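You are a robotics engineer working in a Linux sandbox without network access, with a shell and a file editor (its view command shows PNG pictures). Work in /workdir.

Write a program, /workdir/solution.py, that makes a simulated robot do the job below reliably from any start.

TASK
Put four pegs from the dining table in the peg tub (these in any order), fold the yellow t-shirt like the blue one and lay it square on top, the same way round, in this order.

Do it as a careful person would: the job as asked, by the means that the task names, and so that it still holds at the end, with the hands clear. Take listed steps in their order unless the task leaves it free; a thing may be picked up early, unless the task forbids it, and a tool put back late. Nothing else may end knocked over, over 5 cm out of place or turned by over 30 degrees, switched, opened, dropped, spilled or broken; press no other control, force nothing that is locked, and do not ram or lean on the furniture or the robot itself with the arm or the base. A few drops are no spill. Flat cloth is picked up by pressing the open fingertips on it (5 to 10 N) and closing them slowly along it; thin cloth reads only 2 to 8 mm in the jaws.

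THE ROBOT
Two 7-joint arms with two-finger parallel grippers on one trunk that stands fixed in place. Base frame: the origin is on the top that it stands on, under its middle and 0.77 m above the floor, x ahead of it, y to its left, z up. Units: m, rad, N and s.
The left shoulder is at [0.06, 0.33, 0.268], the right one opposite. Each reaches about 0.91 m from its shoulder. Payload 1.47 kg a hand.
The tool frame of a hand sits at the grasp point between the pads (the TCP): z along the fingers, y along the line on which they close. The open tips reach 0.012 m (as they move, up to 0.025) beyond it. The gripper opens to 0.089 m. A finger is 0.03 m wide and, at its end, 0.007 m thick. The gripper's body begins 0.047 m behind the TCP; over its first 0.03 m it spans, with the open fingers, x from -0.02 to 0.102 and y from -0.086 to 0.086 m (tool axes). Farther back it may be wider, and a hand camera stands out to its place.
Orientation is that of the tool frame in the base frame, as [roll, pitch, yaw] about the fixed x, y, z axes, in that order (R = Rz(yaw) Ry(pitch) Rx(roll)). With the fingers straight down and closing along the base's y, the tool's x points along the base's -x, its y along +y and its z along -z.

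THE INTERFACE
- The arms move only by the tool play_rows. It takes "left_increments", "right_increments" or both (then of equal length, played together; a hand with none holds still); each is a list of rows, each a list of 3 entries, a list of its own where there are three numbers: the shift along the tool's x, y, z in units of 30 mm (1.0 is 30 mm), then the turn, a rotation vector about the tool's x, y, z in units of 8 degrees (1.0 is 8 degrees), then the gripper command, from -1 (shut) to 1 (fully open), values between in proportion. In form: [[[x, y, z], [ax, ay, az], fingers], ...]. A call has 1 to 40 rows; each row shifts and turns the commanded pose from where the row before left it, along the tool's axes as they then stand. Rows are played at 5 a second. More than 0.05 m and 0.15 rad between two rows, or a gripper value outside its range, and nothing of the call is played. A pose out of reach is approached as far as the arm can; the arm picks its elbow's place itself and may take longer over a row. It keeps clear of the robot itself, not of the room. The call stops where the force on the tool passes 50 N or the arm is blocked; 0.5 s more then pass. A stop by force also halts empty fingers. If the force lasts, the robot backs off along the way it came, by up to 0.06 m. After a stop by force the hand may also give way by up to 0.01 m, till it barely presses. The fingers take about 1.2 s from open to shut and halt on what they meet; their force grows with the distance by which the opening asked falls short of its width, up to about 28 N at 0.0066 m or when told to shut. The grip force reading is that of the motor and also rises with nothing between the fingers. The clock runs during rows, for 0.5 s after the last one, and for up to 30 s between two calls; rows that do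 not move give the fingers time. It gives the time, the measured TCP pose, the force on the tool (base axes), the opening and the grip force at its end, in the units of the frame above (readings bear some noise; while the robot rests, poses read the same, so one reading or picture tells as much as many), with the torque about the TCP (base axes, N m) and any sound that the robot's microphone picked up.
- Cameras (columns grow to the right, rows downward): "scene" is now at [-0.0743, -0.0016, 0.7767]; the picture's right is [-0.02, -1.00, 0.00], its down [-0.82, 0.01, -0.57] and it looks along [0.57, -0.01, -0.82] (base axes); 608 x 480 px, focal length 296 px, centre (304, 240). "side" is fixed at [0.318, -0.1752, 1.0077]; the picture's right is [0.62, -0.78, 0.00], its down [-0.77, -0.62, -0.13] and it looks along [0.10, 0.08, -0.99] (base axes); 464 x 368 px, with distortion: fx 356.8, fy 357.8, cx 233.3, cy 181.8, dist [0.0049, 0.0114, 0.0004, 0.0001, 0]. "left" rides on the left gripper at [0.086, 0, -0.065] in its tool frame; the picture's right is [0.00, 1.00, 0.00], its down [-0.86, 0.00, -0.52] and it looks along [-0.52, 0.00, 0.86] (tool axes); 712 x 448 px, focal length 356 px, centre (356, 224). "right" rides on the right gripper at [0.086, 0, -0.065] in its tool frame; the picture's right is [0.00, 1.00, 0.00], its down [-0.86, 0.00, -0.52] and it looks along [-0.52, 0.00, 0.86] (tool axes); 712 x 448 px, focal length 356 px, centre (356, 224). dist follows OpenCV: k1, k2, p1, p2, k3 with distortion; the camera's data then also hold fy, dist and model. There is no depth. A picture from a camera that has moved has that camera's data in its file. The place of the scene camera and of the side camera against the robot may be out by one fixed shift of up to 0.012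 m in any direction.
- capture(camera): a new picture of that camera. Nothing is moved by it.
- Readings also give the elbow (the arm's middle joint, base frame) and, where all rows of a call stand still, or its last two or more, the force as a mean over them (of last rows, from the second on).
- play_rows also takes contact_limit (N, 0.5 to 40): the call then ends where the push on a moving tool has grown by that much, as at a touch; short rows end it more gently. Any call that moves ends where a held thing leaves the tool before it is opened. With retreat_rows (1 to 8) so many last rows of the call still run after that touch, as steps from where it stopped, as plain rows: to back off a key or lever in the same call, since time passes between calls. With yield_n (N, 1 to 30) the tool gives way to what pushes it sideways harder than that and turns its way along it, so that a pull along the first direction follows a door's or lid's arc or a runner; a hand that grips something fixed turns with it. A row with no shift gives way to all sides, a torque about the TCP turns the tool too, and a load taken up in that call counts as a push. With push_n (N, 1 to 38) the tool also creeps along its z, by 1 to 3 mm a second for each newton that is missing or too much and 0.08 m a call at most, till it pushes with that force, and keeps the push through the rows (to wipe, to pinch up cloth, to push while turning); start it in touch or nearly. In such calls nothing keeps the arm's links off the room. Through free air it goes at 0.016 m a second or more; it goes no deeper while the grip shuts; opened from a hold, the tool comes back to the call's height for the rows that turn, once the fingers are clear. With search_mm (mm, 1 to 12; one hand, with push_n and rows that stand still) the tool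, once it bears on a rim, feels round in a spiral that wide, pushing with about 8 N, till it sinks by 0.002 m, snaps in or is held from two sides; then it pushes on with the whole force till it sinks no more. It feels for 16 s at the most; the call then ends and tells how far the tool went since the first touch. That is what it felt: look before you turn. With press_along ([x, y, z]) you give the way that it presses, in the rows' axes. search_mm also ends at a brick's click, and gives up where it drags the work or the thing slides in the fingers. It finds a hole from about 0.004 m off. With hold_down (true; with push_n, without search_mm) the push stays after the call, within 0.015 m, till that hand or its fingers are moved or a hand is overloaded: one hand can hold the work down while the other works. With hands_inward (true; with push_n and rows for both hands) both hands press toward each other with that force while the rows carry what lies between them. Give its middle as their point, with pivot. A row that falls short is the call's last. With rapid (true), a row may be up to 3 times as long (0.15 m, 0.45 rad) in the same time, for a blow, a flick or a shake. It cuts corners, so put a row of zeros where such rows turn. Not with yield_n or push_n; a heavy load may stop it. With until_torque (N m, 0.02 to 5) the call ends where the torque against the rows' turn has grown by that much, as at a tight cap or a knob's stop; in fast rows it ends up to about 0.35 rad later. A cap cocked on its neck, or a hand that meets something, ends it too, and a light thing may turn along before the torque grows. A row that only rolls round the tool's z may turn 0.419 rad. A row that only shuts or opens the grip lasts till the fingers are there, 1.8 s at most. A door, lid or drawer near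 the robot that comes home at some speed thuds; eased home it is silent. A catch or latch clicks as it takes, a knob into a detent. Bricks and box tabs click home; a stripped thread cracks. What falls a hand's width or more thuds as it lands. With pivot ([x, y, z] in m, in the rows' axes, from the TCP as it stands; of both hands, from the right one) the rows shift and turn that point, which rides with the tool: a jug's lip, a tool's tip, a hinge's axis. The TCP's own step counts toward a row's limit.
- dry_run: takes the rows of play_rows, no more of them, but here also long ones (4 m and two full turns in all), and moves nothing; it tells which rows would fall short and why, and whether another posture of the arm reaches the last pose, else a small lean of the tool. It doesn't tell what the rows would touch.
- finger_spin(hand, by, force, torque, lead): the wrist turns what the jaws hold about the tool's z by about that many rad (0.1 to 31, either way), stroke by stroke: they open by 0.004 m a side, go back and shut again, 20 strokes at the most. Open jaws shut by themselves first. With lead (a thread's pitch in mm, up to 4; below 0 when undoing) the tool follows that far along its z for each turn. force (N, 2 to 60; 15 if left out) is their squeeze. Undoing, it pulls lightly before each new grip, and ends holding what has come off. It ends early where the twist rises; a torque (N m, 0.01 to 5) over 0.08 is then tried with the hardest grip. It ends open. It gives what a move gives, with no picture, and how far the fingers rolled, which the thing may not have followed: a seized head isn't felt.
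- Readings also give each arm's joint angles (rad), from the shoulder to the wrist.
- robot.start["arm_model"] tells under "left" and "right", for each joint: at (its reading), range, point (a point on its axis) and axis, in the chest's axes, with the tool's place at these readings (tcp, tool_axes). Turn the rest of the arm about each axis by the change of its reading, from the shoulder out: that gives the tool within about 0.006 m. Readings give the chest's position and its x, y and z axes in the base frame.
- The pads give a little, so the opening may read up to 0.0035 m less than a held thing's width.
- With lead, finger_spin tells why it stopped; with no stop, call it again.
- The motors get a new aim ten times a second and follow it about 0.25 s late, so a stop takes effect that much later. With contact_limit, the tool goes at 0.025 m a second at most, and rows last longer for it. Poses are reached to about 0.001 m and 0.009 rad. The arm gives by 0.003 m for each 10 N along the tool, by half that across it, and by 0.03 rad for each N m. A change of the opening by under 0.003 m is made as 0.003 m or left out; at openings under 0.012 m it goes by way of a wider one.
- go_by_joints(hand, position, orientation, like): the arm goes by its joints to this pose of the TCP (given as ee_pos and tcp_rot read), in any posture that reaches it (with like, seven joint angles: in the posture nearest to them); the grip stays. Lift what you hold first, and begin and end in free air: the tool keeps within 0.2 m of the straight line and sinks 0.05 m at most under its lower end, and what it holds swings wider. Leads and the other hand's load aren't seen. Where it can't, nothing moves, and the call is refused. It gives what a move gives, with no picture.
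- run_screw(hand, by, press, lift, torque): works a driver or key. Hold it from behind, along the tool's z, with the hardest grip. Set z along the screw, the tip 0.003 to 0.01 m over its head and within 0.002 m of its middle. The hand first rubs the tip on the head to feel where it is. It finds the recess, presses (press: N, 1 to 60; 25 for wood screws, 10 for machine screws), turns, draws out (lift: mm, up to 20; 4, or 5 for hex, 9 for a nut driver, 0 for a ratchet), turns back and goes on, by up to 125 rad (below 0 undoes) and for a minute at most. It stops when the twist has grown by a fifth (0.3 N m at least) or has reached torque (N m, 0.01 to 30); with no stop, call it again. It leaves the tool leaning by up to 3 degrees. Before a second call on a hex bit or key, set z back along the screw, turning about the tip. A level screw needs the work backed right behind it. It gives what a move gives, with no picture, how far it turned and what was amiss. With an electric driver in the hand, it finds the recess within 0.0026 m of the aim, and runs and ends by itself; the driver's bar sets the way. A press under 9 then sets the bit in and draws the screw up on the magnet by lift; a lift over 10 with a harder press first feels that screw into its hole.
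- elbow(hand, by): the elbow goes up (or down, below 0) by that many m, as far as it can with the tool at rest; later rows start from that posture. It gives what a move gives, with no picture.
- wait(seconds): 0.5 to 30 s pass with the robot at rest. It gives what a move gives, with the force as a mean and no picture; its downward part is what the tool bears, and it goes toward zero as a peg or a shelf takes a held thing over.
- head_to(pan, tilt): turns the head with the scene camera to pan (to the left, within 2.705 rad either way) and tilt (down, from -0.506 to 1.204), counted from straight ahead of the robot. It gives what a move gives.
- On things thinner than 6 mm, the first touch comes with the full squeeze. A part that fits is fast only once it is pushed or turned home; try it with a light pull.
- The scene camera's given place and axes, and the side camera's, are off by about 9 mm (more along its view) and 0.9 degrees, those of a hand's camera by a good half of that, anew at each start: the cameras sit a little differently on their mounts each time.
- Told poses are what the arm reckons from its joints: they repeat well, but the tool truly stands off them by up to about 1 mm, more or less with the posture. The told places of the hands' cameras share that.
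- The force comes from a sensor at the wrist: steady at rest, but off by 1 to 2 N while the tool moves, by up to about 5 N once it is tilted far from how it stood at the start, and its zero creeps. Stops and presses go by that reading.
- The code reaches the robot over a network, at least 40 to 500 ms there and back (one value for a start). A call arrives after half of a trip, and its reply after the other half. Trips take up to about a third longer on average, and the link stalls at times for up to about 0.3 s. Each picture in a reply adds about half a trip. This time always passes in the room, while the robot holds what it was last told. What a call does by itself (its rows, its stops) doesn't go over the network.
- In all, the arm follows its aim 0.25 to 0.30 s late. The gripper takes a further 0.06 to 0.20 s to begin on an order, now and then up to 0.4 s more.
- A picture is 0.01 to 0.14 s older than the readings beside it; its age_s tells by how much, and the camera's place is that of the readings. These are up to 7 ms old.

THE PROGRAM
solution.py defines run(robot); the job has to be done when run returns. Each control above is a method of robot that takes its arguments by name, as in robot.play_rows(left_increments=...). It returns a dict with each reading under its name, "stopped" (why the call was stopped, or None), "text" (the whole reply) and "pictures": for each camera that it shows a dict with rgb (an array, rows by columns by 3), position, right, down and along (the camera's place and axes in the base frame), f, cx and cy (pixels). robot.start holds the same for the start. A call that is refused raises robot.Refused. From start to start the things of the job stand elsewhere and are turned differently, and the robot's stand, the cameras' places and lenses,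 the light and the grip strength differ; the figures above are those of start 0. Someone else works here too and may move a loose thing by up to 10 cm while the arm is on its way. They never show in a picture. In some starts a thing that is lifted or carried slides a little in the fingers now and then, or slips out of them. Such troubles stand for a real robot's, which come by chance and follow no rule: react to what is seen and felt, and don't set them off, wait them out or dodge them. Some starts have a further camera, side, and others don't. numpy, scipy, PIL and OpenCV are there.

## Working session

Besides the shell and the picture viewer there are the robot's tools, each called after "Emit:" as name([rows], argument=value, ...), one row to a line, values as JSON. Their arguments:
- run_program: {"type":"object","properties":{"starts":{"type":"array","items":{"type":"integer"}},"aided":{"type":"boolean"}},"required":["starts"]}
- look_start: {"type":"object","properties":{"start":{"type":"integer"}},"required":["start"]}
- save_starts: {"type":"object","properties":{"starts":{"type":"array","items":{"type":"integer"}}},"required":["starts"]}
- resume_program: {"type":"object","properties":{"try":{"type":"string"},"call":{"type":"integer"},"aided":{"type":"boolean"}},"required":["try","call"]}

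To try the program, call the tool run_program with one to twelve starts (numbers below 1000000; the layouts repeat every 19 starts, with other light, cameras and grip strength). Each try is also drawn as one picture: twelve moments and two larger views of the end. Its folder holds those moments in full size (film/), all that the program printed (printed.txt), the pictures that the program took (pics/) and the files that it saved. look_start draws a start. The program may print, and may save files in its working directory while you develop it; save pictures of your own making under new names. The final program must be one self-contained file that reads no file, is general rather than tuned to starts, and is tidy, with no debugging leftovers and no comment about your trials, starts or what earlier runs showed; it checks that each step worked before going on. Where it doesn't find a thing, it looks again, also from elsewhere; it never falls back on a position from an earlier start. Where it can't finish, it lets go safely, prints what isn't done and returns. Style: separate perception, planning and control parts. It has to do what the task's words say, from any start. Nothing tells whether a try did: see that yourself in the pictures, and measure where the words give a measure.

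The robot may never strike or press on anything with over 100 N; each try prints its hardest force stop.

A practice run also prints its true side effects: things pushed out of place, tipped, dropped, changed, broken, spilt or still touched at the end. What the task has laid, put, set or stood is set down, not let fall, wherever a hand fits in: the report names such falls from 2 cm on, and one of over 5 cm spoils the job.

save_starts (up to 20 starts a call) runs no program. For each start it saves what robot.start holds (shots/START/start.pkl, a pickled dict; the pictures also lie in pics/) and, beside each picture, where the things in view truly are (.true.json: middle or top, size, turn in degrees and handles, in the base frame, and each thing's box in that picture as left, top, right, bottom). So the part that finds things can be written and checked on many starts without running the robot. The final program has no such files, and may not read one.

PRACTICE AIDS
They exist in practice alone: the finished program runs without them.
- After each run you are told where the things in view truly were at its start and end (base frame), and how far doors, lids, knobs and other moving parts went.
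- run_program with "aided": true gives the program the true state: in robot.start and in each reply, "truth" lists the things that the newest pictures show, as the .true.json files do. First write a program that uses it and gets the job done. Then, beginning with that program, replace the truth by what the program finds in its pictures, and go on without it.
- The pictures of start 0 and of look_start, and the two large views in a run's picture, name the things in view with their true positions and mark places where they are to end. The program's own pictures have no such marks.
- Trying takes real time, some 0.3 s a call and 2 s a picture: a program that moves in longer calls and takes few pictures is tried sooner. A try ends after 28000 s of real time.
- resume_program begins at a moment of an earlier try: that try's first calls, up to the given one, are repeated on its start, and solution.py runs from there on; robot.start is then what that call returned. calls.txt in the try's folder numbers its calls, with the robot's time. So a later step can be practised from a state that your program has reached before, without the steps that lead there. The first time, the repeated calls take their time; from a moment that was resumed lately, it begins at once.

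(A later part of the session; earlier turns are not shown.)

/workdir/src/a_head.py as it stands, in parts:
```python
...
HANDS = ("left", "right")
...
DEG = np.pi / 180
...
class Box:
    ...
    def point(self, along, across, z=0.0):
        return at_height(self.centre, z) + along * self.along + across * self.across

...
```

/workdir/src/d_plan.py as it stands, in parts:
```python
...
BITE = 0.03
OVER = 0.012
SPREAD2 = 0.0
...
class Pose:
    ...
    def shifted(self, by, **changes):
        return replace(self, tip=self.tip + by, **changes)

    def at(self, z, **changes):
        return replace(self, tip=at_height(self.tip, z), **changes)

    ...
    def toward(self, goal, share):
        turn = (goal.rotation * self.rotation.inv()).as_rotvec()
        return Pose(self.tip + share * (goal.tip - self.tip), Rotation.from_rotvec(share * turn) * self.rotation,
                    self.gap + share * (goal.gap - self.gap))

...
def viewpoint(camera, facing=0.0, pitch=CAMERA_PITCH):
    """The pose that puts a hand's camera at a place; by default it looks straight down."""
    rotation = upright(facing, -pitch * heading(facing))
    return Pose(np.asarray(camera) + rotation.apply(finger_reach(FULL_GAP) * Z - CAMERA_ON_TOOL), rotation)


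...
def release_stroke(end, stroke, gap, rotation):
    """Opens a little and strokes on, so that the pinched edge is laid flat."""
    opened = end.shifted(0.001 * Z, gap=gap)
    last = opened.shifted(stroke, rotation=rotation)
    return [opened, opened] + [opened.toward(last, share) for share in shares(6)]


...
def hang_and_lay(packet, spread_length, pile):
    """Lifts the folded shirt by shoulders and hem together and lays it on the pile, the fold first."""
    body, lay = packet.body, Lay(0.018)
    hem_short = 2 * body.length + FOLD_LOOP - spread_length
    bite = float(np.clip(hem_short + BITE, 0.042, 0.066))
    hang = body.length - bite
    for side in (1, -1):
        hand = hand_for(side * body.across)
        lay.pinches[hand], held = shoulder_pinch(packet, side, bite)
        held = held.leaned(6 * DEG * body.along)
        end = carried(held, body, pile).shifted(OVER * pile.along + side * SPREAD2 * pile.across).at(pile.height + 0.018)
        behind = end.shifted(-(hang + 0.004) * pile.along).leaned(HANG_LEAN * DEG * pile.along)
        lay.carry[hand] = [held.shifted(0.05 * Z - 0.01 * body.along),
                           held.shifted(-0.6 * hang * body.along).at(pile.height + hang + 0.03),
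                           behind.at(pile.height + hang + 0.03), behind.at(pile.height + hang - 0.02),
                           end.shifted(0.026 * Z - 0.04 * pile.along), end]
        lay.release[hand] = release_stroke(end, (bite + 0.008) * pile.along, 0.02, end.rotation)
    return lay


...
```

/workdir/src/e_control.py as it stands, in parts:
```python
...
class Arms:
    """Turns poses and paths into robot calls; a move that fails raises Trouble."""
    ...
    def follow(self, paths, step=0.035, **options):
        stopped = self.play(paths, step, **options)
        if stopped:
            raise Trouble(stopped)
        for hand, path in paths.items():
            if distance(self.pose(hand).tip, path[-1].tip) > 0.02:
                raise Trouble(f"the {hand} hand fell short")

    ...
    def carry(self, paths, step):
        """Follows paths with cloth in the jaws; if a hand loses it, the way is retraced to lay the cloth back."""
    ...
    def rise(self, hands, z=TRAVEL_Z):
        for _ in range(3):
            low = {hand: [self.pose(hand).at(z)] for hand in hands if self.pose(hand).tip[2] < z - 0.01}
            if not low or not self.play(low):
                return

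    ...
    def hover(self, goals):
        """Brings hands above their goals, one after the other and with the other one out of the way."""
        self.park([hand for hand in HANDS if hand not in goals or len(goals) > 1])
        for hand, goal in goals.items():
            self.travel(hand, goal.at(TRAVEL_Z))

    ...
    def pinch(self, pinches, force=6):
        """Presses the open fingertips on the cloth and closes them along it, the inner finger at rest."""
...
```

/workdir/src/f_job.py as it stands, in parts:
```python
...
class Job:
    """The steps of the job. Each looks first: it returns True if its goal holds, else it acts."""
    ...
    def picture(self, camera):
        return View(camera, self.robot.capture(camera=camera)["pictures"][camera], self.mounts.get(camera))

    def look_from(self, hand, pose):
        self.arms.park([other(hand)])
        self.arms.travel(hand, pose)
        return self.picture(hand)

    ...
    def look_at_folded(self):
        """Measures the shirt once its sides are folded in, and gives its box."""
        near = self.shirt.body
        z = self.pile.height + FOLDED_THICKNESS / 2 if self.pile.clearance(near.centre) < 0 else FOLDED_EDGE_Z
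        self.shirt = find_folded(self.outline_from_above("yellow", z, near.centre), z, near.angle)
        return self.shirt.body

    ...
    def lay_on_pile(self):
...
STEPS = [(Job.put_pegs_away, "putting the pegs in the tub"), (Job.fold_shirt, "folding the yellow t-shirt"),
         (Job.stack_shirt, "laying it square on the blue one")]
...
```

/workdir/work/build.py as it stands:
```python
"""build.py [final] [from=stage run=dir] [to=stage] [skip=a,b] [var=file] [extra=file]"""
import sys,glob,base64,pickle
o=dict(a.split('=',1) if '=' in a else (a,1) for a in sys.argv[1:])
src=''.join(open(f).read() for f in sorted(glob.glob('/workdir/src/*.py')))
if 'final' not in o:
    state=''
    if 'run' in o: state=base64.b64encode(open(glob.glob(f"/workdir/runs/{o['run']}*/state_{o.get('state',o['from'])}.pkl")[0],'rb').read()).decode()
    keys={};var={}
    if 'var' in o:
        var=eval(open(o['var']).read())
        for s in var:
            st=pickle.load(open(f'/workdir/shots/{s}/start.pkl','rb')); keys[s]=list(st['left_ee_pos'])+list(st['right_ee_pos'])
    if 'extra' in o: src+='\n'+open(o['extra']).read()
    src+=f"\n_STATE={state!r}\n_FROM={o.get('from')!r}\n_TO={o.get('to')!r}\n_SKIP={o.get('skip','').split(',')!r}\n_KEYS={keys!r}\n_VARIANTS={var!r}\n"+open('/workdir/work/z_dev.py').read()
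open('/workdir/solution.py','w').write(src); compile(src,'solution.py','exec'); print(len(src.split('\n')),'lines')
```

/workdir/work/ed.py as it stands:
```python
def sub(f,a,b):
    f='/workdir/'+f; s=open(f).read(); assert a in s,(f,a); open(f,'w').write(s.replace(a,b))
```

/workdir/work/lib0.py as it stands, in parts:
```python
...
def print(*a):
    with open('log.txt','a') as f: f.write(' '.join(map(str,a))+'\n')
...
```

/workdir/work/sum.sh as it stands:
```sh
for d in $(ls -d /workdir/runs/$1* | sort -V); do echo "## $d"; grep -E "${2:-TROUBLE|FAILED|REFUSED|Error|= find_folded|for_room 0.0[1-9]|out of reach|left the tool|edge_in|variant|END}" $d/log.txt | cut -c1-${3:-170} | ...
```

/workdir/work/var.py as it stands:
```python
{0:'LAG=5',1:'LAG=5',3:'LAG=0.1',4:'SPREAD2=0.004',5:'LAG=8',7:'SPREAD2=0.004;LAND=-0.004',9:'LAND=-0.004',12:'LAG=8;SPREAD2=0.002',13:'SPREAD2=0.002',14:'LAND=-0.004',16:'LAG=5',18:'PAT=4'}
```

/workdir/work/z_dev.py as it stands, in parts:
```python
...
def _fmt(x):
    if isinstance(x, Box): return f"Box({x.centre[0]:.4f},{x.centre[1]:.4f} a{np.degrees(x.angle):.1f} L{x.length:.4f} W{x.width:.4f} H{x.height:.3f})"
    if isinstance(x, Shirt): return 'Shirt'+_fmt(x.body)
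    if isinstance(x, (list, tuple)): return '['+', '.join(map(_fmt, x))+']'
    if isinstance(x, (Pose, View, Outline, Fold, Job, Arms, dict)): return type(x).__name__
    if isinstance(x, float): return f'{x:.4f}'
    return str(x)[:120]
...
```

Emit:
run_program(starts=[19,20,22,23,24,26,28,31,32,33,35,37], aided=true)

```text
start 19: the program ran to its end; ended at 66 s after 33 calls; force stops 0; side effects: none; picture: runs/019_start19/film.png
truly, at the start (base frame, m): peg middle [0.68, -0.358, 0.008], turned 27.0 degrees; line tub top [0.329, -0.211, 0.004], turned 96.0 degrees; peg middle [0.564, -0.305, 0.008], turned -77.0 degrees; peg middle [0.684, -0.21, 0.008], turned -173.0 degrees; peg middle [0.371, -0.33, 0.008], turned 70.0 degrees; yellow t-shirt middle [0.507, 0.03, 0.002], its own corners (two of the hem, then the upper outer ends) [[0.276, -0.136, 0.002], [0.275, 0.197, 0.002], [0.622, 0.283, 0.003], [0.622, -0.222, 0.003]], the middle of its top edge [0.71, 0.03, 0.002], 100% lying open; peg tub middle [0.329, -0.211, 0.028], turned 96.0 degrees; folded blue t-shirt middle [0.4, 0.335, 0.031], turned -89.0 degrees; folded green t-shirt middle [0.406, 0.341, 0.01], turned -92.0 degrees
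truly, at the end (base frame, m): peg middle [0.68, -0.358, 0.008], turned 27.0 degrees; line tub top [0.329, -0.211, 0.004], turned 96.0 degrees; peg middle [0.564, -0.305, 0.008], turned -77.0 degrees; peg middle [0.684, -0.21, 0.008], turned -173.0 degrees; peg middle [0.371, -0.33, 0.008], turned 70.0 degrees; yellow t-shirt middle [0.507, 0.03, 0.002], its own corners (two of the hem, then the upper outer ends) [[0.276, -0.136, 0.002], [0.275, 0.197, 0.002], [0.622, 0.283, 0.003], [0.622, -0.222, 0.003]], the middle of its top edge [0.71, 0.03, 0.002], 100% lying open; folded blue t-shirt middle [0.4, 0.335, 0.031], turned -89.0 degrees; folded green t-shirt middle [0.406, 0.341, 0.01], turned -92.0 degrees; peg tub middle [0.329, -0.211, 0.028], turned 96.0 degrees
Not done: putting the pegs in the tub, folding the yellow t-shirt, laying it square on the blue one (name 'Fold' is not defined).

start 20: the program ran to its end; ended at 81 s after 47 calls; force stops 0; side effects: none; picture: runs/019_start20/film.png
truly, at the start (base frame, m): peg middle [0.57, -0.306, 0.008], turned -50.0 degrees; line tub top [0.227, -0.268, 0.004], turned 90.0 degrees; peg middle [0.396, -0.295, 0.008], turned 107.0 degrees; peg middle [0.132, -0.168, 0.008], turned 155.0 degrees; peg middle [0.471, -0.308, 0.008], turned -154.0 degrees; yellow t-shirt middle [0.407, -0.02, 0.002], its own corners (two of the hem, then the upper outer ends) [[0.176, -0.187, 0.002], [0.176, 0.146, 0.002], [0.522, 0.232, 0.003], [0.522, -0.272, 0.003]], the middle of its top edge [0.61, -0.02, 0.002], 100% lying open; peg tub middle [0.227, -0.268, 0.028], turned 90.0 degrees
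truly, at the end (base frame, m): peg middle [0.247, -0.269, 0.012], turned -93.0 degrees; line tub top [0.23, -0.268, 0.004], turned 89.0 degrees; peg middle [0.132, -0.168, 0.008], turned 155.0 degrees; peg middle [0.471, -0.308, 0.008], turned -154.0 degrees; yellow t-shirt middle [0.407, -0.02, 0.002], its own corners (two of the hem, then the upper outer ends) [[0.176, -0.187, 0.002], [0.176, 0.146, 0.002], [0.522, 0.232, 0.003], [0.522, -0.272, 0.003]], the middle of its top edge [0.61, -0.02, 0.002], 100% lying open; peg middle [0.57, -0.306, 0.008], turned -50.0 degrees; folded blue t-shirt middle [0.293, 0.286, 0.031], turned -87.0 degrees; folded green t-shirt middle [0.298, 0.292, 0.01], turned -90.0 degrees; peg tub middle [0.23, -0.268, 0.028], turned 89.0 degrees
Not done: putting the pegs in the tub, folding the yellow t-shirt, laying it square on the blue one (name 'Fold' is not defined).

start 22: the program ran to its end; ended at 58 s after 33 calls; force stops 0; side effects: none; picture: runs/019_start22/film.png
truly, at the start (base frame, m): peg middle [0.575, -0.259, 0.008], turned 178.0 degrees; line tub top [0.354, -0.204, 0.004], turned 97.0 degrees; peg middle [0.25, -0.251, 0.008], turned 80.0 degrees; peg middle [0.41, -0.323, 0.008], turned 108.0 degrees; peg middle [0.49, -0.317, 0.008], turned -12.0 degrees; yellow t-shirt middle [0.457, 0.03, 0.002], its own corners (two of the hem, then the upper outer ends) [[0.226, -0.137, 0.002], [0.226, 0.196, 0.002], [0.572, 0.282, 0.003], [0.572, -0.222, 0.003]], the middle of its top edge [0.66, 0.03, 0.002], 100% lying open; peg tub middle [0.354, -0.204, 0.028], turned 97.0 degrees
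truly, at the end (base frame, m): peg middle [0.575, -0.259, 0.008], turned 178.0 degrees; line tub top [0.354, -0.204, 0.004], turned 97.0 degrees; peg middle [0.25, -0.251, 0.008], turned 80.0 degrees; peg middle [0.41, -0.323, 0.008], turned 108.0 degrees; peg middle [0.49, -0.317, 0.008], turned -12.0 degrees; yellow t-shirt middle [0.457, 0.03, 0.002], its own corners (two of the hem, then the upper outer ends) [[0.226, -0.137, 0.002], [0.226, 0.196, 0.002], [0.572, 0.282, 0.003], [0.572, -0.222, 0.003]], the middle of its top edge [0.66, 0.03, 0.002], 100% lying open; folded blue t-shirt middle [0.348, 0.345, 0.031], turned -87.0 degrees; folded green t-shirt middle [0.353, 0.351, 0.01], turned -90.0 degrees; peg tub middle [0.354, -0.204, 0.028], turned 97.0 degrees
Not done: putting the pegs in the tub, folding the yellow t-shirt, laying it square on the blue one (name 'Fold' is not defined).

start 23: the program ran to its end; ended at 56 s after 33 calls; force stops 0; side effects: none; picture: runs/019_start23/film.png
truly, at the start (base frame, m): peg middle [0.128, -0.001, 0.008], turned 15.0 degrees; line tub top [0.223, -0.213, 0.004], turned 85.0 degrees; peg middle [0.455, -0.348, 0.008], turned -87.0 degrees; peg middle [0.599, -0.307, 0.008], turned 111.0 degrees; peg middle [0.35, -0.319, 0.008], turned 70.0 degrees; yellow t-shirt middle [0.457, 0.03, 0.002], its own corners (two of the hem, then the upper outer ends) [[0.226, -0.137, 0.002], [0.226, 0.196, 0.002], [0.572, 0.282, 0.003], [0.572, -0.222, 0.003]], the middle of its top edge [0.66, 0.03, 0.002], 100% lying open; peg tub middle [0.223, -0.213, 0.028], turned 85.0 degrees; folded blue t-shirt middle [0.351, 0.343, 0.031], turned -87.0 degrees
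truly, at the end (base frame, m): peg middle [0.128, -0.001, 0.008], turned 15.0 degrees; line tub top [0.223, -0.213, 0.004], turned 85.0 degrees; peg middle [0.455, -0.348, 0.008], turned -87.0 degrees; peg middle [0.599, -0.307, 0.008], turned 111.0 degrees; peg middle [0.35, -0.319, 0.008], turned 70.0 degrees; yellow t-shirt middle [0.457, 0.03, 0.002], its own corners (two of the hem, then the upper outer ends) [[0.226, -0.137, 0.002], [0.226, 0.196, 0.002], [0.572, 0.282, 0.003], [0.572, -0.222, 0.003]], the middle of its top edge [0.66, 0.03, 0.002], 100% lying open; folded blue t-shirt middle [0.351, 0.343, 0.031], turned -87.0 degrees; folded green t-shirt middle [0.356, 0.35, 0.01], turned -89.0 degrees; peg tub middle [0.223, -0.213, 0.028], turned 85.0 degrees
Not done: putting the pegs in the tub, folding the yellow t-shirt, laying it square on the blue one (name 'Fold' is not defined).

start 24: the program ran to its end; ended at 71 s after 47 calls; force stops 0; side effects: none; picture: runs/019_start24/film.png
truly, at the start (base frame, m): peg middle [0.565, -0.303, 0.008], turned -3.0 degrees; line tub top [0.266, -0.263, 0.004], turned 91.0 degrees; peg middle [0.649, -0.225, 0.008], turned 76.0 degrees; peg middle [0.488, -0.381, 0.008], turned 154.0 degrees; peg middle [0.39, -0.282, 0.008], turned 46.0 degrees; yellow t-shirt middle [0.457, -0.02, 0.002], its own corners (two of the hem, then the upper outer ends) [[0.226, -0.187, 0.002], [0.226, 0.146, 0.002], [0.572, 0.232, 0.003], [0.572, -0.272, 0.003]], the middle of its top edge [0.66, -0.02, 0.002], 100% lying open; folded blue t-shirt middle [0.343, 0.275, 0.031], turned -89.0 degrees; folded green t-shirt middle [0.348, 0.282, 0.01], turned -91.0 degrees
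truly, at the end (base frame, m): peg middle [0.284, -0.262, 0.012], turned 90.0 degrees; line tub top [0.266, -0.263, 0.004], turned 91.0 degrees; peg middle [0.649, -0.225, 0.008], turned 76.0 degrees; peg middle [0.488, -0.381, 0.008], turned 154.0 degrees; yellow t-shirt middle [0.457, -0.02, 0.002], its own corners (two of the hem, then the upper outer ends) [[0.226, -0.187, 0.002], [0.226, 0.146, 0.002], [0.572, 0.232, 0.003], [0.572, -0.272, 0.003]], the middle of its top edge [0.66, -0.02, 0.002], 100% lying open; peg middle [0.565, -0.303, 0.008], turned -3.0 degrees; folded blue t-shirt middle [0.343, 0.275, 0.031], turned -89.0 degrees; folded green t-shirt middle [0.348, 0.282, 0.01], turned -91.0 degrees; peg tub middle [0.266, -0.263, 0.028], turned 91.0 degrees
Not done: putting the pegs in the tub, folding the yellow t-shirt, laying it square on the blue one (name 'Fold' is not defined).

start 26: the program ran to its end; ended at 51 s after 33 calls; force stops 0; side effects: none; picture: runs/019_start26/film.png
truly, at the start (base frame, m): peg middle [0.663, -0.365, 0.008], turned -154.0 degrees; line tub top [0.419, -0.264, 0.004], turned 95.0 degrees; peg middle [0.462, -0.404, 0.008], turned 94.0 degrees; peg middle [0.577, -0.382, 0.008], turned -44.0 degrees; peg middle [0.224, -0.116, 0.008], turned -85.0 degrees; yellow t-shirt middle [0.507, -0.02, 0.002], its own corners (two of the hem, then the upper outer ends) [[0.276, -0.186, 0.002], [0.275, 0.147, 0.002], [0.622, 0.233, 0.003], [0.622, -0.272, 0.003]], the middle of its top edge [0.71, -0.02, 0.002], 100% lying open; peg tub middle [0.419, -0.264, 0.028], turned 95.0 degrees; folded blue t-shirt middle [0.41, 0.281, 0.031], turned -88.0 degrees; folded green t-shirt middle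 [0.416, 0.287, 0.01], turned -90.0 degrees
truly, at the end (base frame, m): peg middle [0.663, -0.365, 0.008], turned -154.0 degrees; line tub top [0.419, -0.264, 0.004], turned 95.0 degrees; peg middle [0.462, -0.404, 0.008], turned 94.0 degrees; peg middle [0.577, -0.382, 0.008], turned -44.0 degrees; peg middle [0.224, -0.116, 0.008], turned -85.0 degrees; yellow t-shirt middle [0.507, -0.02, 0.002], its own corners (two of the hem, then the upper outer ends) [[0.276, -0.186, 0.002], [0.275, 0.147, 0.002], [0.622, 0.233, 0.003], [0.622, -0.272, 0.003]], the middle of its top edge [0.71, -0.02, 0.002], 100% lying open; folded blue t-shirt middle [0.41, 0.281, 0.031], turned -88.0 degrees; folded green t-shirt middle [0.416, 0.287, 0.01], turned -90.0 degrees; peg tub middle [0.419, -0.264, 0.028], turned 95.0 degrees
Not done: putting the pegs in the tub, folding the yellow t-shirt, laying it square on the blue one (name 'Fold' is not defined).

start 28: the program ran to its end; ended at 58 s after 33 calls; force stops 0; side effects: none; picture: runs/019_start28/film.png
truly, at the start (base frame, m): peg middle [0.337, -0.357, 0.008], turned 90.0 degrees; line tub top [0.305, -0.202, 0.004], turned 92.0 degrees; peg middle [0.431, -0.265, 0.008], turned 107.0 degrees; peg middle [0.159, -0.089, 0.008], turned 63.0 degrees; peg middle [0.626, -0.257, 0.008], turned -109.0 degrees; yellow t-shirt middle [0.457, 0.03, 0.002], its own corners (two of the hem, then the upper outer ends) [[0.226, -0.136, 0.002], [0.225, 0.197, 0.002], [0.572, 0.283, 0.003], [0.572, -0.222, 0.003]], the middle of its top edge [0.66, 0.03, 0.002], 100% lying open; peg tub middle [0.305, -0.202, 0.028], turned 92.0 degrees
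truly, at the end (base frame, m): peg middle [0.337, -0.357, 0.008], turned 90.0 degrees; line tub top [0.305, -0.202, 0.004], turned 92.0 degrees; peg middle [0.431, -0.265, 0.008], turned 107.0 degrees; peg middle [0.159, -0.089, 0.008], turned 63.0 degrees; peg middle [0.626, -0.257, 0.008], turned -109.0 degrees; yellow t-shirt middle [0.457, 0.03, 0.002], its own corners (two of the hem, then the upper outer ends) [[0.226, -0.136, 0.002], [0.225, 0.197, 0.002], [0.572, 0.283, 0.003], [0.572, -0.222, 0.003]], the middle of its top edge [0.66, 0.03, 0.002], 100% lying open; folded blue t-shirt middle [0.356, 0.336, 0.031], turned -87.0 degrees; folded green t-shirt middle [0.362, 0.342, 0.01], turned -90.0 degrees; peg tub middle [0.305, -0.202, 0.028], turned 92.0 degrees
Not done: putting the pegs in the tub, folding the yellow t-shirt, laying it square on the blue one (name 'Fold' is not defined).

start 31: the program ran to its end; ended at 52 s after 33 calls; force stops 0; side effects: none; picture: runs/019_start31/film.png
truly, at the start (base frame, m): peg middle [0.329, -0.363, 0.008], turned 82.0 degrees; line tub top [0.317, -0.219, 0.004], turned 95.0 degrees; peg middle [0.559, -0.317, 0.008], turned 135.0 degrees; peg middle [0.647, -0.243, 0.008], turned 178.0 degrees; peg middle [0.478, -0.265, 0.008], turned -65.0 degrees; yellow t-shirt middle [0.457, 0.03, 0.002], its own corners (two of the hem, then the upper outer ends) [[0.226, -0.136, 0.002], [0.225, 0.197, 0.002], [0.572, 0.283, 0.003], [0.572, -0.222, 0.003]], the middle of its top edge [0.66, 0.03, 0.002], 100% lying open; peg tub middle [0.317, -0.219, 0.028], turned 95.0 degrees
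truly, at the end (base frame, m): peg middle [0.329, -0.363, 0.008], turned 82.0 degrees; line tub top [0.317, -0.219, 0.004], turned 95.0 degrees; peg middle [0.559, -0.317, 0.008], turned 135.0 degrees; peg middle [0.647, -0.243, 0.008], turned 178.0 degrees; peg middle [0.478, -0.265, 0.008], turned -65.0 degrees; yellow t-shirt middle [0.457, 0.03, 0.002], its own corners (two of the hem, then the upper outer ends) [[0.226, -0.136, 0.002], [0.225, 0.197, 0.002], [0.572, 0.283, 0.003], [0.572, -0.222, 0.003]], the middle of its top edge [0.66, 0.03, 0.002], 100% lying open; folded blue t-shirt middle [0.345, 0.337, 0.031], turned -90.0 degrees; folded green t-shirt middle [0.351, 0.343, 0.01], turned -92.0 degrees; peg tub middle [0.317, -0.219, 0.028], turned 95.0 degrees
Not done: putting the pegs in the tub, folding the yellow t-shirt, laying it square on the blue one (name 'Fold' is not defined).

start 32: the program ran to its end; ended at 74 s after 47 calls; force stops 0; side effects: none; picture: runs/019_start32/film.png
truly, at the start (base frame, m): peg middle [0.564, -0.418, 0.008], turned 38.0 degrees; line tub top [0.259, -0.267, 0.004], turned 84.0 degrees; peg middle [0.431, -0.351, 0.008], turned 70.0 degrees; peg middle [0.373, -0.307, 0.008], turned 104.0 degrees; peg middle [0.558, -0.323, 0.008], turned 179.0 degrees; yellow t-shirt middle [0.407, -0.02, 0.002], its own corners (two of the hem, then the upper outer ends) [[0.176, -0.187, 0.002], [0.176, 0.146, 0.002], [0.522, 0.232, 0.003], [0.522, -0.272, 0.003]], the middle of its top edge [0.61, -0.02, 0.002], 100% lying open; peg tub middle [0.259, -0.267, 0.028], turned 84.0 degrees; folded blue t-shirt middle [0.293, 0.275, 0.031], turned -89.0 degrees; folded green t-shirt middle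 [0.298, 0.282, 0.01], turned -91.0 degrees
truly, at the end (base frame, m): peg middle [0.276, -0.271, 0.012], turned 83.0 degrees; line tub top [0.259, -0.267, 0.004], turned 84.0 degrees; peg middle [0.558, -0.323, 0.008], turned 179.0 degrees; peg middle [0.373, -0.307, 0.008], turned 104.0 degrees; yellow t-shirt middle [0.407, -0.02, 0.002], its own corners (two of the hem, then the upper outer ends) [[0.176, -0.187, 0.002], [0.176, 0.146, 0.002], [0.522, 0.232, 0.003], [0.522, -0.272, 0.003]], the middle of its top edge [0.61, -0.02, 0.002], 100% lying open; peg middle [0.564, -0.418, 0.008], turned 38.0 degrees; folded blue t-shirt middle [0.293, 0.275, 0.031], turned -89.0 degrees; folded green t-shirt middle [0.298, 0.282, 0.01], turned -91.0 degrees; peg tub middle [0.259, -0.267, 0.028], turned 84.0 degrees
Not done: putting the pegs in the tub, folding the yellow t-shirt, laying it square on the blue one (name 'Fold' is not defined).

start 33: the program ran to its end; ended at 51 s after 25 calls; force stops 0; side effects: none; picture: runs/019_start33/film.png
truly, at the start (base frame, m): peg middle [0.422, -0.195, 0.008], turned 92.0 degrees; line tub top [0.219, -0.21, 0.004], turned 78.0 degrees; peg middle [0.566, -0.272, 0.008], turned 170.0 degrees; peg middle [0.414, -0.335, 0.008], turned 76.0 degrees; peg middle [0.539, -0.373, 0.008], turned 158.0 degrees; yellow t-shirt middle [0.457, 0.03, 0.002], its own corners (two of the hem, then the upper outer ends) [[0.226, -0.136, 0.002], [0.225, 0.197, 0.002], [0.572, 0.283, 0.003], [0.572, -0.222, 0.003]], the middle of its top edge [0.66, 0.03, 0.002], 100% lying open; folded blue t-shirt middle [0.345, 0.322, 0.031], turned -89.0 degrees; peg tub middle [0.219, -0.21, 0.028], turned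 78.0 degrees; folded green t-shirt middle [0.35, 0.328, 0.01], turned -91.0 degrees
truly, at the end (base frame, m): peg middle [0.422, -0.195, 0.008], turned 92.0 degrees; line tub top [0.219, -0.21, 0.004], turned 78.0 degrees; peg middle [0.566, -0.272, 0.008], turned 170.0 degrees; peg middle [0.414, -0.335, 0.008], turned 76.0 degrees; peg middle [0.539, -0.373, 0.008], turned 158.0 degrees; yellow t-shirt middle [0.457, 0.03, 0.002], its own corners (two of the hem, then the upper outer ends) [[0.226, -0.136, 0.002], [0.225, 0.197, 0.002], [0.572, 0.283, 0.003], [0.572, -0.222, 0.003]], the middle of its top edge [0.66, 0.03, 0.002], 100% lying open; folded blue t-shirt middle [0.345, 0.322, 0.031], turned -89.0 degrees; folded green t-shirt middle [0.35, 0.328, 0.01], turned -91.0 degrees; peg tub middle [0.219, -0.21, 0.028], turned 78.0 degrees
Not done: putting the pegs in the tub, folding the yellow t-shirt, laying it square on the blue one (name 'Fold' is not defined).

start 35: the program ran to its end; ended at 44 s after 27 calls; force stops 0; side effects: none; picture: runs/019_start35/film.png
truly, at the start (base frame, m): peg middle [0.387, -0.34, 0.008], turned 91.0 degrees; line tub top [0.58, -0.319, 0.004], turned -79.0 degrees; peg middle [0.312, -0.24, 0.008], turned 99.0 degrees; peg middle [0.43, -0.212, 0.008], turned 99.0 degrees; peg middle [0.442, -0.358, 0.008], turned 79.0 degrees; yellow t-shirt middle [0.457, 0.03, 0.002], its own corners (two of the hem, then the upper outer ends) [[0.226, -0.137, 0.002], [0.226, 0.196, 0.002], [0.572, 0.282, 0.003], [0.572, -0.222, 0.003]], the middle of its top edge [0.66, 0.03, 0.002], 100% lying open; peg tub middle [0.58, -0.319, 0.028], turned -79.0 degrees; folded blue t-shirt middle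 [0.368, 0.354, 0.031], turned -90.0 degrees; folded green t-shirt middle [0.374, 0.36, 0.01], turned -92.0 degrees
truly, at the end (base frame, m): peg middle [0.387, -0.34, 0.008], turned 91.0 degrees; line tub top [0.58, -0.319, 0.004], turned -79.0 degrees; peg middle [0.312, -0.24, 0.008], turned 99.0 degrees; peg middle [0.43, -0.212, 0.008], turned 99.0 degrees; peg middle [0.442, -0.358, 0.008], turned 79.0 degrees; yellow t-shirt middle [0.457, 0.03, 0.002], its own corners (two of the hem, then the upper outer ends) [[0.226, -0.137, 0.002], [0.226, 0.196, 0.002], [0.572, 0.282, 0.003], [0.572, -0.222, 0.003]], the middle of its top edge [0.66, 0.03, 0.002], 100% lying open; folded blue t-shirt middle [0.368, 0.354, 0.031], turned -90.0 degrees; folded green t-shirt middle [0.374, 0.36, 0.01], turned -92.0 degrees; peg tub middle [0.58, -0.319, 0.028], turned -79.0 degrees
Not done: putting the pegs in the tub, folding the yellow t-shirt, laying it square on the blue one (name 'Fold' is not defined).

start 37: the program ran to its end; ended at 56 s after 33 calls; force stops 0; side effects: none; picture: runs/019_start37/film.png
truly, at the start (base frame, m): peg middle [0.618, -0.384, 0.008], turned -27.0 degrees; line tub top [0.291, -0.269, 0.004], turned 95.0 degrees; peg middle [0.384, -0.393, 0.008], turned 78.0 degrees; peg middle [0.519, -0.305, 0.008], turned 58.0 degrees; peg middle [0.7, -0.289, 0.008], turned 9.0 degrees; yellow t-shirt middle [0.507, -0.02, 0.002], its own corners (two of the hem, then the upper outer ends) [[0.276, -0.186, 0.002], [0.275, 0.147, 0.002], [0.622, 0.233, 0.003], [0.622, -0.272, 0.003]], the middle of its top edge [0.71, -0.02, 0.002], 100% lying open; folded blue t-shirt middle [0.393, 0.275, 0.031], turned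 -89.0 degrees; folded green t-shirt middle [0.398, 0.282, 0.01], turned -91.0 degrees; peg tub middle [0.291, -0.269, 0.028], turned 95.0 degrees
truly, at the end (base frame, m): peg middle [0.618, -0.384, 0.008], turned -27.0 degrees; line tub top [0.291, -0.269, 0.004], turned 95.0 degrees; peg middle [0.384, -0.393, 0.008], turned 78.0 degrees; peg middle [0.519, -0.305, 0.008], turned 58.0 degrees; peg middle [0.7, -0.289, 0.008], turned 9.0 degrees; yellow t-shirt middle [0.507, -0.02, 0.002], its own corners (two of the hem, then the upper outer ends) [[0.276, -0.186, 0.002], [0.275, 0.147, 0.002], [0.622, 0.233, 0.003], [0.622, -0.272, 0.003]], the middle of its top edge [0.71, -0.02, 0.002], 100% lying open; folded blue t-shirt middle [0.393, 0.275, 0.031], turned -89.0 degrees; peg tub middle [0.291, -0.269, 0.028], turned 95.0 degrees; folded green t-shirt middle [0.398, 0.282, 0.01], turned -91.0 degrees
Not done: putting the pegs in the tub, folding the yellow t-shirt, laying it square on the blue one (name 'Fold' is not defined).
```

```bash
cd /workdir && sed -i 's/Outline, Fold, Job/Outline, Lay, Job/' work/z_dev.py && cat >> work/build.py <<'EOF'
import dis,builtins,types
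G={}; exec(src,G)
def walk(c):
    for i in dis.get_instructions(c):
        if i.opname=='LOAD_GLOBAL' and i.argval not in G and not hasattr(builtins,i.argval): print('UNDEFINED',i.argval,'in',c.co_name)
    for k in c.co_consts:
        if isinstance(k,types.CodeType): walk(k)
walk(compile(src,'solution.py','exec'))
import re
if 'final' in o:
    for n in set(re.findall(r'^\s*def (\w+)|^([A-Z_]+) =',src,re.M)):
        n=n[0] or n[1]
        if len(re.findall(r'\b'+n+r'\b',src))<2 and n not in('run','__init__'): print('UNUSED',n)
    print('long lines',[i+1 for i,l in enumerate(src.split('\n')) if len(l)>120])
EOF
python3 work/build.py var=work/var.py
```

```text
1342 lines
```

Emit:
run_program(starts=[20,32], aided=true)

```text
start 20: the program ran to its end; ended at 410 s after 240 calls; force stops 0; side effects: none; picture: runs/020_start20/film.png
truly, at the start (base frame, m): peg middle [0.57, -0.306, 0.008], turned -50.0 degrees; line tub top [0.227, -0.268, 0.004], turned 90.0 degrees; peg middle [0.396, -0.295, 0.008], turned 107.0 degrees; peg middle [0.132, -0.168, 0.008], turned 155.0 degrees; peg middle [0.471, -0.308, 0.008], turned -154.0 degrees; yellow t-shirt middle [0.407, -0.02, 0.002], its own corners (two of the hem, then the upper outer ends) [[0.176, -0.187, 0.002], [0.176, 0.146, 0.002], [0.522, 0.232, 0.003], [0.522, -0.272, 0.003]], the middle of its top edge [0.61, -0.02, 0.002], 100% lying open; peg tub middle [0.227, -0.268, 0.028], turned 90.0 degrees
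truly, at the end (base frame, m): peg middle [0.254, -0.269, 0.012], turned -87.0 degrees; line tub top [0.228, -0.268, 0.004], turned 89.0 degrees; peg middle [0.209, -0.269, 0.012], turned 87.0 degrees; peg middle [0.229, -0.25, 0.028], turned 180.0 degrees; peg middle [0.225, -0.285, 0.028], turned 0.0 degrees; yellow t-shirt middle [0.296, 0.287, 0.054], its own corners (two of the hem, then the upper outer ends) [[0.42, 0.318, 0.048], [0.425, 0.27, 0.04], [0.294, 0.331, 0.057], [0.321, 0.33, 0.05]], the middle of its top edge [0.374, 0.297, 0.054], 28% lying open; folded blue t-shirt middle [0.292, 0.285, 0.031], turned -87.0 degrees; folded green t-shirt middle [0.298, 0.292, 0.01], turned -90.0 degrees; peg tub middle [0.228, -0.268, 0.028], turned 89.0 degrees
Not done: laying it square on the blue one (it did not come right).

start 32: the program ran to its end; ended at 408 s after 236 calls; force stops 0; side effects: none; picture: runs/020_start32/film.png
truly, at the start (base frame, m): peg middle [0.564, -0.418, 0.008], turned 38.0 degrees; line tub top [0.259, -0.267, 0.004], turned 84.0 degrees; peg middle [0.431, -0.351, 0.008], turned 70.0 degrees; peg middle [0.373, -0.307, 0.008], turned 104.0 degrees; peg middle [0.558, -0.323, 0.008], turned 179.0 degrees; yellow t-shirt middle [0.407, -0.02, 0.002], its own corners (two of the hem, then the upper outer ends) [[0.176, -0.187, 0.002], [0.176, 0.146, 0.002], [0.522, 0.232, 0.003], [0.522, -0.272, 0.003]], the middle of its top edge [0.61, -0.02, 0.002], 100% lying open; peg tub middle [0.259, -0.267, 0.028], turned 84.0 degrees; folded blue t-shirt middle [0.293, 0.275, 0.031], turned -89.0 degrees; folded green t-shirt middle [0.298, 0.282, 0.01], turned -91.0 degrees
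truly, at the end (base frame, m): peg middle [0.281, -0.27, 0.012], turned 84.0 degrees; line tub top [0.259, -0.268, 0.004], turned 84.0 degrees; peg middle [0.243, -0.269, 0.012], turned -93.0 degrees; peg middle [0.261, -0.247, 0.028], turned -4.0 degrees; peg middle [0.257, -0.285, 0.028], turned 174.0 degrees; yellow t-shirt middle [0.294, 0.275, 0.053], its own corners (two of the hem, then the upper outer ends) [[0.429, 0.305, 0.032], [0.422, 0.258, 0.03], [0.293, 0.32, 0.054], [0.288, 0.306, 0.05]], the middle of its top edge [0.367, 0.275, 0.047], 28% lying open; folded blue t-shirt middle [0.291, 0.275, 0.031], turned -89.0 degrees; folded green t-shirt middle [0.298, 0.281, 0.01], turned -91.0 degrees; peg tub middle [0.259, -0.268, 0.028], turned 84.0 degrees
Not done: laying it square on the blue one (it did not come right).
```

```bash
cd /workdir; sh work/sum.sh 020;  python3 work/tops.py 020 -6:
```

```text
## /workdir/runs/020_start20
start 1 variant LAG=5
  = slide_for_room 0.0150
  = find_folded ShirtBox(0.3915,-0.0088 a-0.8 L0.4437 W0.1805 H0.000)
  = find_folded ShirtBox(0.3704,-0.0092 a-180.0 L0.2162 W0.1829 H0.000)
  = find_folded ShirtBox(0.3693,-0.0087 a-180.0 L0.2166 W0.1830 H0.000)
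  = find_folded ShirtBox(0.4200,-0.0056 a6.2 L0.2163 W0.1828 H0.000)
  = find_folded ShirtBox(0.4200,-0.0057 a6.3 L0.2163 W0.1828 H0.000)
  = find_folded ShirtBox(0.3315,0.2853 a4.8 L0.2121 W0.1848 H0.000)
  = find_folded ShirtBox(0.3310,0.2853 a4.8 L0.2120 W0.1848 H0.000)
  = find_folded ShirtBox(0.3206,0.2849 a4.8 L0.2140 W0.1825 H0.000)
  = find_folded ShirtBox(0.3187,0.2847 a4.5 L0.2185 W0.1825 H0.000)
  = find_folded ShirtBox(0.3145,0.2836 a4.0 L0.2236 W0.1820 H0.000)
  TROUBLE in until_done it did not come right
FAILED it did not come right
END 240
## /workdir/runs/020_start32
start 7 variant SPREAD2=0.004;LAND=-0.004
  = slide_for_room 0.0200
  = find_folded ShirtBox(0.3917,-0.0055 a0.4 L0.4444 W0.1803 H0.000)
  = find_folded ShirtBox(0.3702,-0.0086 a-179.7 L0.2207 W0.1823 H0.000)
  = find_folded ShirtBox(0.3697,-0.0085 a-179.7 L0.2208 W0.1813 H0.000)
  = find_folded ShirtBox(0.4218,-0.0081 a4.4 L0.2194 W0.1821 H0.000)
  = find_folded ShirtBox(0.4222,-0.0080 a4.3 L0.2199 W0.1819 H0.000)
  = find_folded ShirtBox(0.3365,0.2767 a2.3 L0.2022 W0.1832 H0.000)
  = find_folded ShirtBox(0.3364,0.2771 a2.2 L0.2026 W0.1830 H0.000)
  = find_folded ShirtBox(0.3227,0.2758 a1.3 L0.2065 W0.1831 H0.000)
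  = find_folded ShirtBox(0.3203,0.2769 a2.8 L0.2150 W0.1820 H0.000)
  = find_folded ShirtBox(0.3157,0.2758 a2.4 L0.2220 W0.1811 H0.000)
  TROUBLE in until_done it did not come right
FAILED it did not come right
END 236
```

View /workdir/work/m1.png

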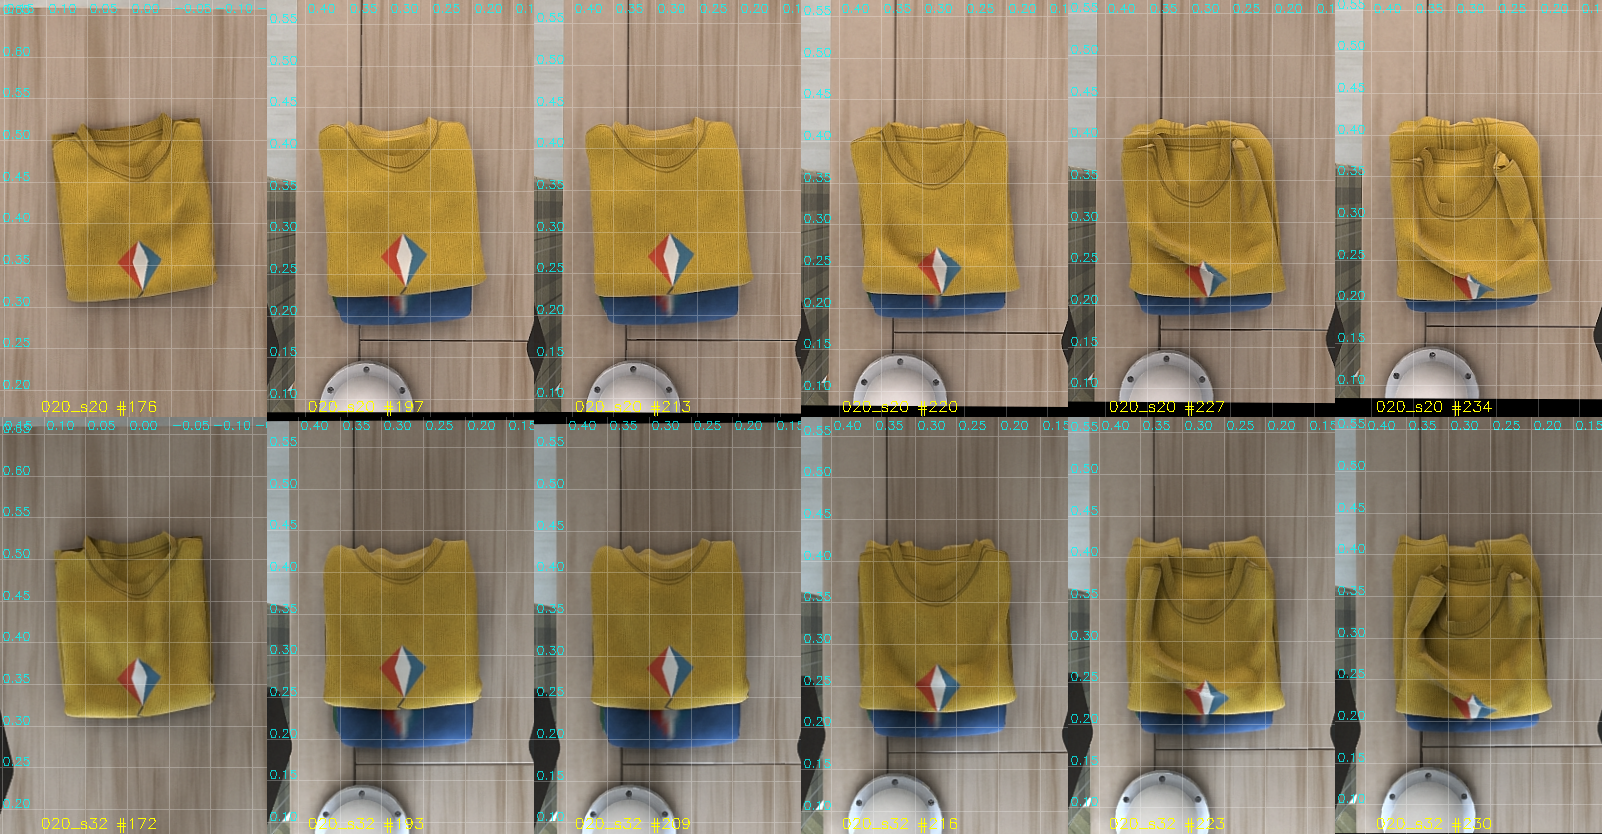

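```bash
cd /workdir && for s in 20 32; do sed -n '/STEP lay_on_pile/,/STEP square/p' runs/020_start$s/log.txt | grep -v -E "travel|capture|profile" | cut -c1-240 | sed 's/J3,7=[-0-9.,]*//g; s/ t=[0-9]* w=[0-9]*//' | head -14; done; grep -E "^#.* w=" runs/020_start20/log.txt | awk '{for(i=1;i<=NF;i++) if($i ~ /^w=/){w=substr($i,3); split($2,a,"<"); T[a[1]"<"a[2]]+=w-p; p=w}} END{for(k in T) print T[k],k}' | sort -rn | head -8
```

```text
=== STEP lay_on_pile after call 175
  = find_folded ShirtBox(0.4200,-0.0057 a6.3 L0.2163 W0.1828 H0.000)
    truth {'centre': [0.412, -0.005, 0.013], 'top_z': 0.041, 'own_corners': [[0.509, 0.027, 0.01], [0.517, -0.022, 0.01], [0.426, 0.037, 0.023], [0.414, 0.037, 0.008]], 'lies_open': 0.26, 'neck': [0.515, 0.007, 0.007]}
  = find_pile Box(0.2905,0.2864 a3.3 L0.2197 W0.1779 H0.037)
#186 press<pinch<lay_over l[0.491 0.079 0.038] F[ 1. -0.  0.] g0.0476/0.1  r[ 0.511 -0.073  0.039] F[-1.  0.  0.] g0.0472/0.1 
#187 press<pinch<lay_over l[0.491 0.078 0.028] F[1. 1. 4.] g0.0476/1.0  r[ 0.51  -0.073  0.03 ] F[-1. -1.  6.] g0.0476/0.2 
#188 pinch<lay_over<lay_on_pile l[0.469 0.075 0.031] F[2. 0. 6.] g0.01/22.8  r[ 0.488 -0.075  0.034] F[1. 0. 6.] g0.0096/22.2 
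#189 carry<lay_over<lay_on_pile l[0.209 0.36  0.187] F[ 0. -0. -0.] g0.0096/22.2  r[0.221 0.205 0.186] F[-0.  0. -0.] g0.0088/21.3 
#190 carry<lay_over<lay_on_pile l[0.354 0.37  0.076] F[-1. -1.  3.] g0.0092/21.2  r[0.364 0.214 0.076] F[-3. -0.  6.] g0.0092/21.3 
#191 lay_over<lay_on_pile<until_done l[0.406 0.37  0.08 ] F[0. 0. 1.] g0.0204/0.5  r[0.418 0.214 0.077] F[-1.  0.  0.] g0.0204/0.0 
#192 rise<lay_over<lay_on_pile l[0.406 0.371 0.165] F[ 1. -0.  0.] g0.0204/0.1  r[0.416 0.214 0.165] F[-0.  0. -0.] g0.02/0.1 
  = find_folded ShirtBox(0.3315,0.2853 a4.8 L0.2121 W0.1848 H0.000)
    truth {'centre': [0.328, 0.287, 0.054], 'top_z': 0.08, 'own_corners': [[0.421, 0.32, 0.045], [0.426, 0.271, 0.035], [0.341, 0.331, 0.061], [0.33, 0.331, 0.05]], 'lies_open': 0.26, 'neck': [0.427, 0.3, 0.038]}
#200 press<pat_flat<stack_shirt l[0.208 0.279 0.087] F[ 1. -0.  0.] g0.04/0.2 
=== STEP lay_on_pile after call 171
  = find_folded ShirtBox(0.4222,-0.0080 a4.3 L0.2199 W0.1819 H0.000)
    truth {'centre': [0.414, -0.006, 0.013], 'top_z': 0.038, 'own_corners': [[0.515, 0.027, 0.015], [0.515, -0.027, 0.009], [0.429, 0.031, 0.02], [0.402, 0.031, 0.009]], 'lies_open': 0.26, 'neck': [0.52, 0.001, 0.008]}
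  = find_pile Box(0.2908,0.2750 a2.2 L0.2214 W0.1783 H0.037)
#182 press<pinch<lay_over l[0.492 0.074 0.038] F[-0.  0.  0.] g0.0548/0.1  r[ 0.507 -0.079  0.037] F[ 0. -0. -0.] g0.0548/0.1 
#183 press<pinch<lay_over l[0.491 0.073 0.027] F[-0.  1.  4.] g0.0552/0.8  r[ 0.508 -0.078  0.026] F[-1. -2.  6.] g0.0552/1.8 
#184 pinch<lay_over<lay_on_pile l[0.465 0.071 0.032] F[-1.  1.  8.] g0.0084/24.7  r[ 0.481 -0.079  0.032] F[-1. -2. 10.] g0.0092/22.5 
#185 carry<lay_over<lay_on_pile l[0.207 0.354 0.185] F[-0. -2. -0.] g0.008/23.9  r[0.213 0.192 0.182] F[0. 2. 0.] g0.0088/21.2 
#186 carry<lay_over<lay_on_pile l[0.348 0.359 0.076] F[-2. -2.  3.] g0.0084/25.0  r[0.354 0.198 0.075] F[-3.  1.  5.] g0.0092/22.1 
#187 lay_over<lay_on_pile<until_done l[0.407 0.361 0.079] F[-0.  0. -0.] g0.0204/0.8  r[0.42  0.195 0.077] F[-0. -0.  0.] g0.02/0.6 
#188 rise<lay_over<lay_on_pile l[0.406 0.361 0.165] F[-0.  0. -0.] g0.0204/0.1  r[0.419 0.195 0.165] F[ 0. -1.  0.] g0.02/0.1 
  = find_folded ShirtBox(0.3365,0.2767 a2.3 L0.2022 W0.1832 H0.000)
    truth {'centre': [0.337, 0.279, 0.051], 'top_z': 0.077, 'own_corners': [[0.43, 0.306, 0.024], [0.427, 0.254, 0.02], [0.357, 0.322, 0.056], [0.329, 0.316, 0.05]], 'lies_open': 0.25, 'neck': [0.429, 0.281, 0.018]}
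#196 press<pat_flat<stack_shirt l[0.207 0.27  0.086] F[-0. -0. -0.] g0.04/0.1 
238 carry<lay_over
153 slide<shove_to
109 press<slide
84 travel<look_from
75 travel<park
69 press<pinch
59 travel<hover
59 pinch<lay_over
```

```bash
cd /workdir && python3 - <<'EOF'
import sys; sys.path.insert(0,'/workdir/work')
from ed import sub
sub('src/d_plan.py','''        lay.release[hand] = release_stroke(end, (bite + 0.008) * pile.along, 0.02, end.rotation)
''','''        opened = end.shifted((bite / 2 + 0.003) * pile.along, gap=bite + 0.016)
        lay.release[hand] = [end.shifted(0.005 * pile.along, gap=0.02), end.toward(opened, 0.7), opened, opened]
''')
sub('src/d_plan.py','.at(pile.height + 0.018)','.at(pile.height + END_Z)')
sub('src/d_plan.py','LAG = 5\n','LAG = 3\nEND_Z = 0.023\n')
sub('src/d_plan.py','OVER = 0.012','OVER = 0.004')
EOF
cat > work/x3.py <<'EOF'
_follow=Arms.follow
def lay_over(self, lay):
    self.arms.hover({hand: pinch.pose for hand, pinch in lay.pinches.items()})
    self.arms.pinch(lay.pinches)
    self.arms.carry({h:p[:4] for h,p in lay.carry.items()}, lay.step)
    self.picture('left')
    self.arms.carry({h:p[4:] for h,p in lay.carry.items()}, lay.step)
    self.picture('left'); self.picture('scene')
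    self.arms.follow(lay.release)
    self.picture('left')
    self.arms.rise(HANDS)
Job.lay_over=lay_over
def stack_shirt(self):
    self.lay_on_pile(); self.look_at_folded()
    self.look_from('right', viewpoint(self.pile.point(0.0,-0.26,0.14), -np.pi/2, -28*DEG))
STEPS[-1]=(stack_shirt,'x')
EOF
python3 work/build.py from=stack_shirt run=020_start32 state=lay_on_pile extra=work/x3.py
```

```text
1361 lines
```

Emit:
resume_program(try="020_start32", call=171, aided=true)

```text
start 32: the program ran to its end; ended at 356 s after 29 calls; force stops 0; side effects: none; picture: runs/021_start32/film.png
truly, at the start (base frame, m): peg middle [0.564, -0.418, 0.008], turned 38.0 degrees; line tub top [0.259, -0.267, 0.004], turned 84.0 degrees; peg middle [0.431, -0.351, 0.008], turned 70.0 degrees; peg middle [0.373, -0.307, 0.008], turned 104.0 degrees; peg middle [0.558, -0.323, 0.008], turned 179.0 degrees; yellow t-shirt middle [0.407, -0.02, 0.002], its own corners (two of the hem, then the upper outer ends) [[0.176, -0.187, 0.002], [0.176, 0.146, 0.002], [0.522, 0.232, 0.003], [0.522, -0.272, 0.003]], the middle of its top edge [0.61, -0.02, 0.002], 100% lying open; peg tub middle [0.259, -0.267, 0.028], turned 84.0 degrees; folded blue t-shirt middle [0.293, 0.275, 0.031], turned -89.0 degrees; folded green t-shirt middle [0.298, 0.282, 0.01], turned -91.0 degrees
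truly, at the end (base frame, m): peg middle [0.281, -0.27, 0.012], turned 84.0 degrees; line tub top [0.259, -0.268, 0.004], turned 84.0 degrees; peg middle [0.243, -0.269, 0.012], turned -93.0 degrees; peg middle [0.261, -0.247, 0.028], turned -4.0 degrees; peg middle [0.257, -0.285, 0.028], turned 174.0 degrees; yellow t-shirt middle [0.282, 0.276, 0.055], its own corners (two of the hem, then the upper outer ends) [[0.385, 0.306, 0.058], [0.383, 0.251, 0.05], [0.3, 0.32, 0.057], [0.273, 0.311, 0.05]], the middle of its top edge [0.388, 0.281, 0.048], 26% lying open; folded blue t-shirt middle [0.293, 0.275, 0.031], turned -89.0 degrees; folded green t-shirt middle [0.298, 0.282, 0.01], turned -91.0 degrees; peg tub middle [0.259, -0.268, 0.028], turned 84.0 degrees
```

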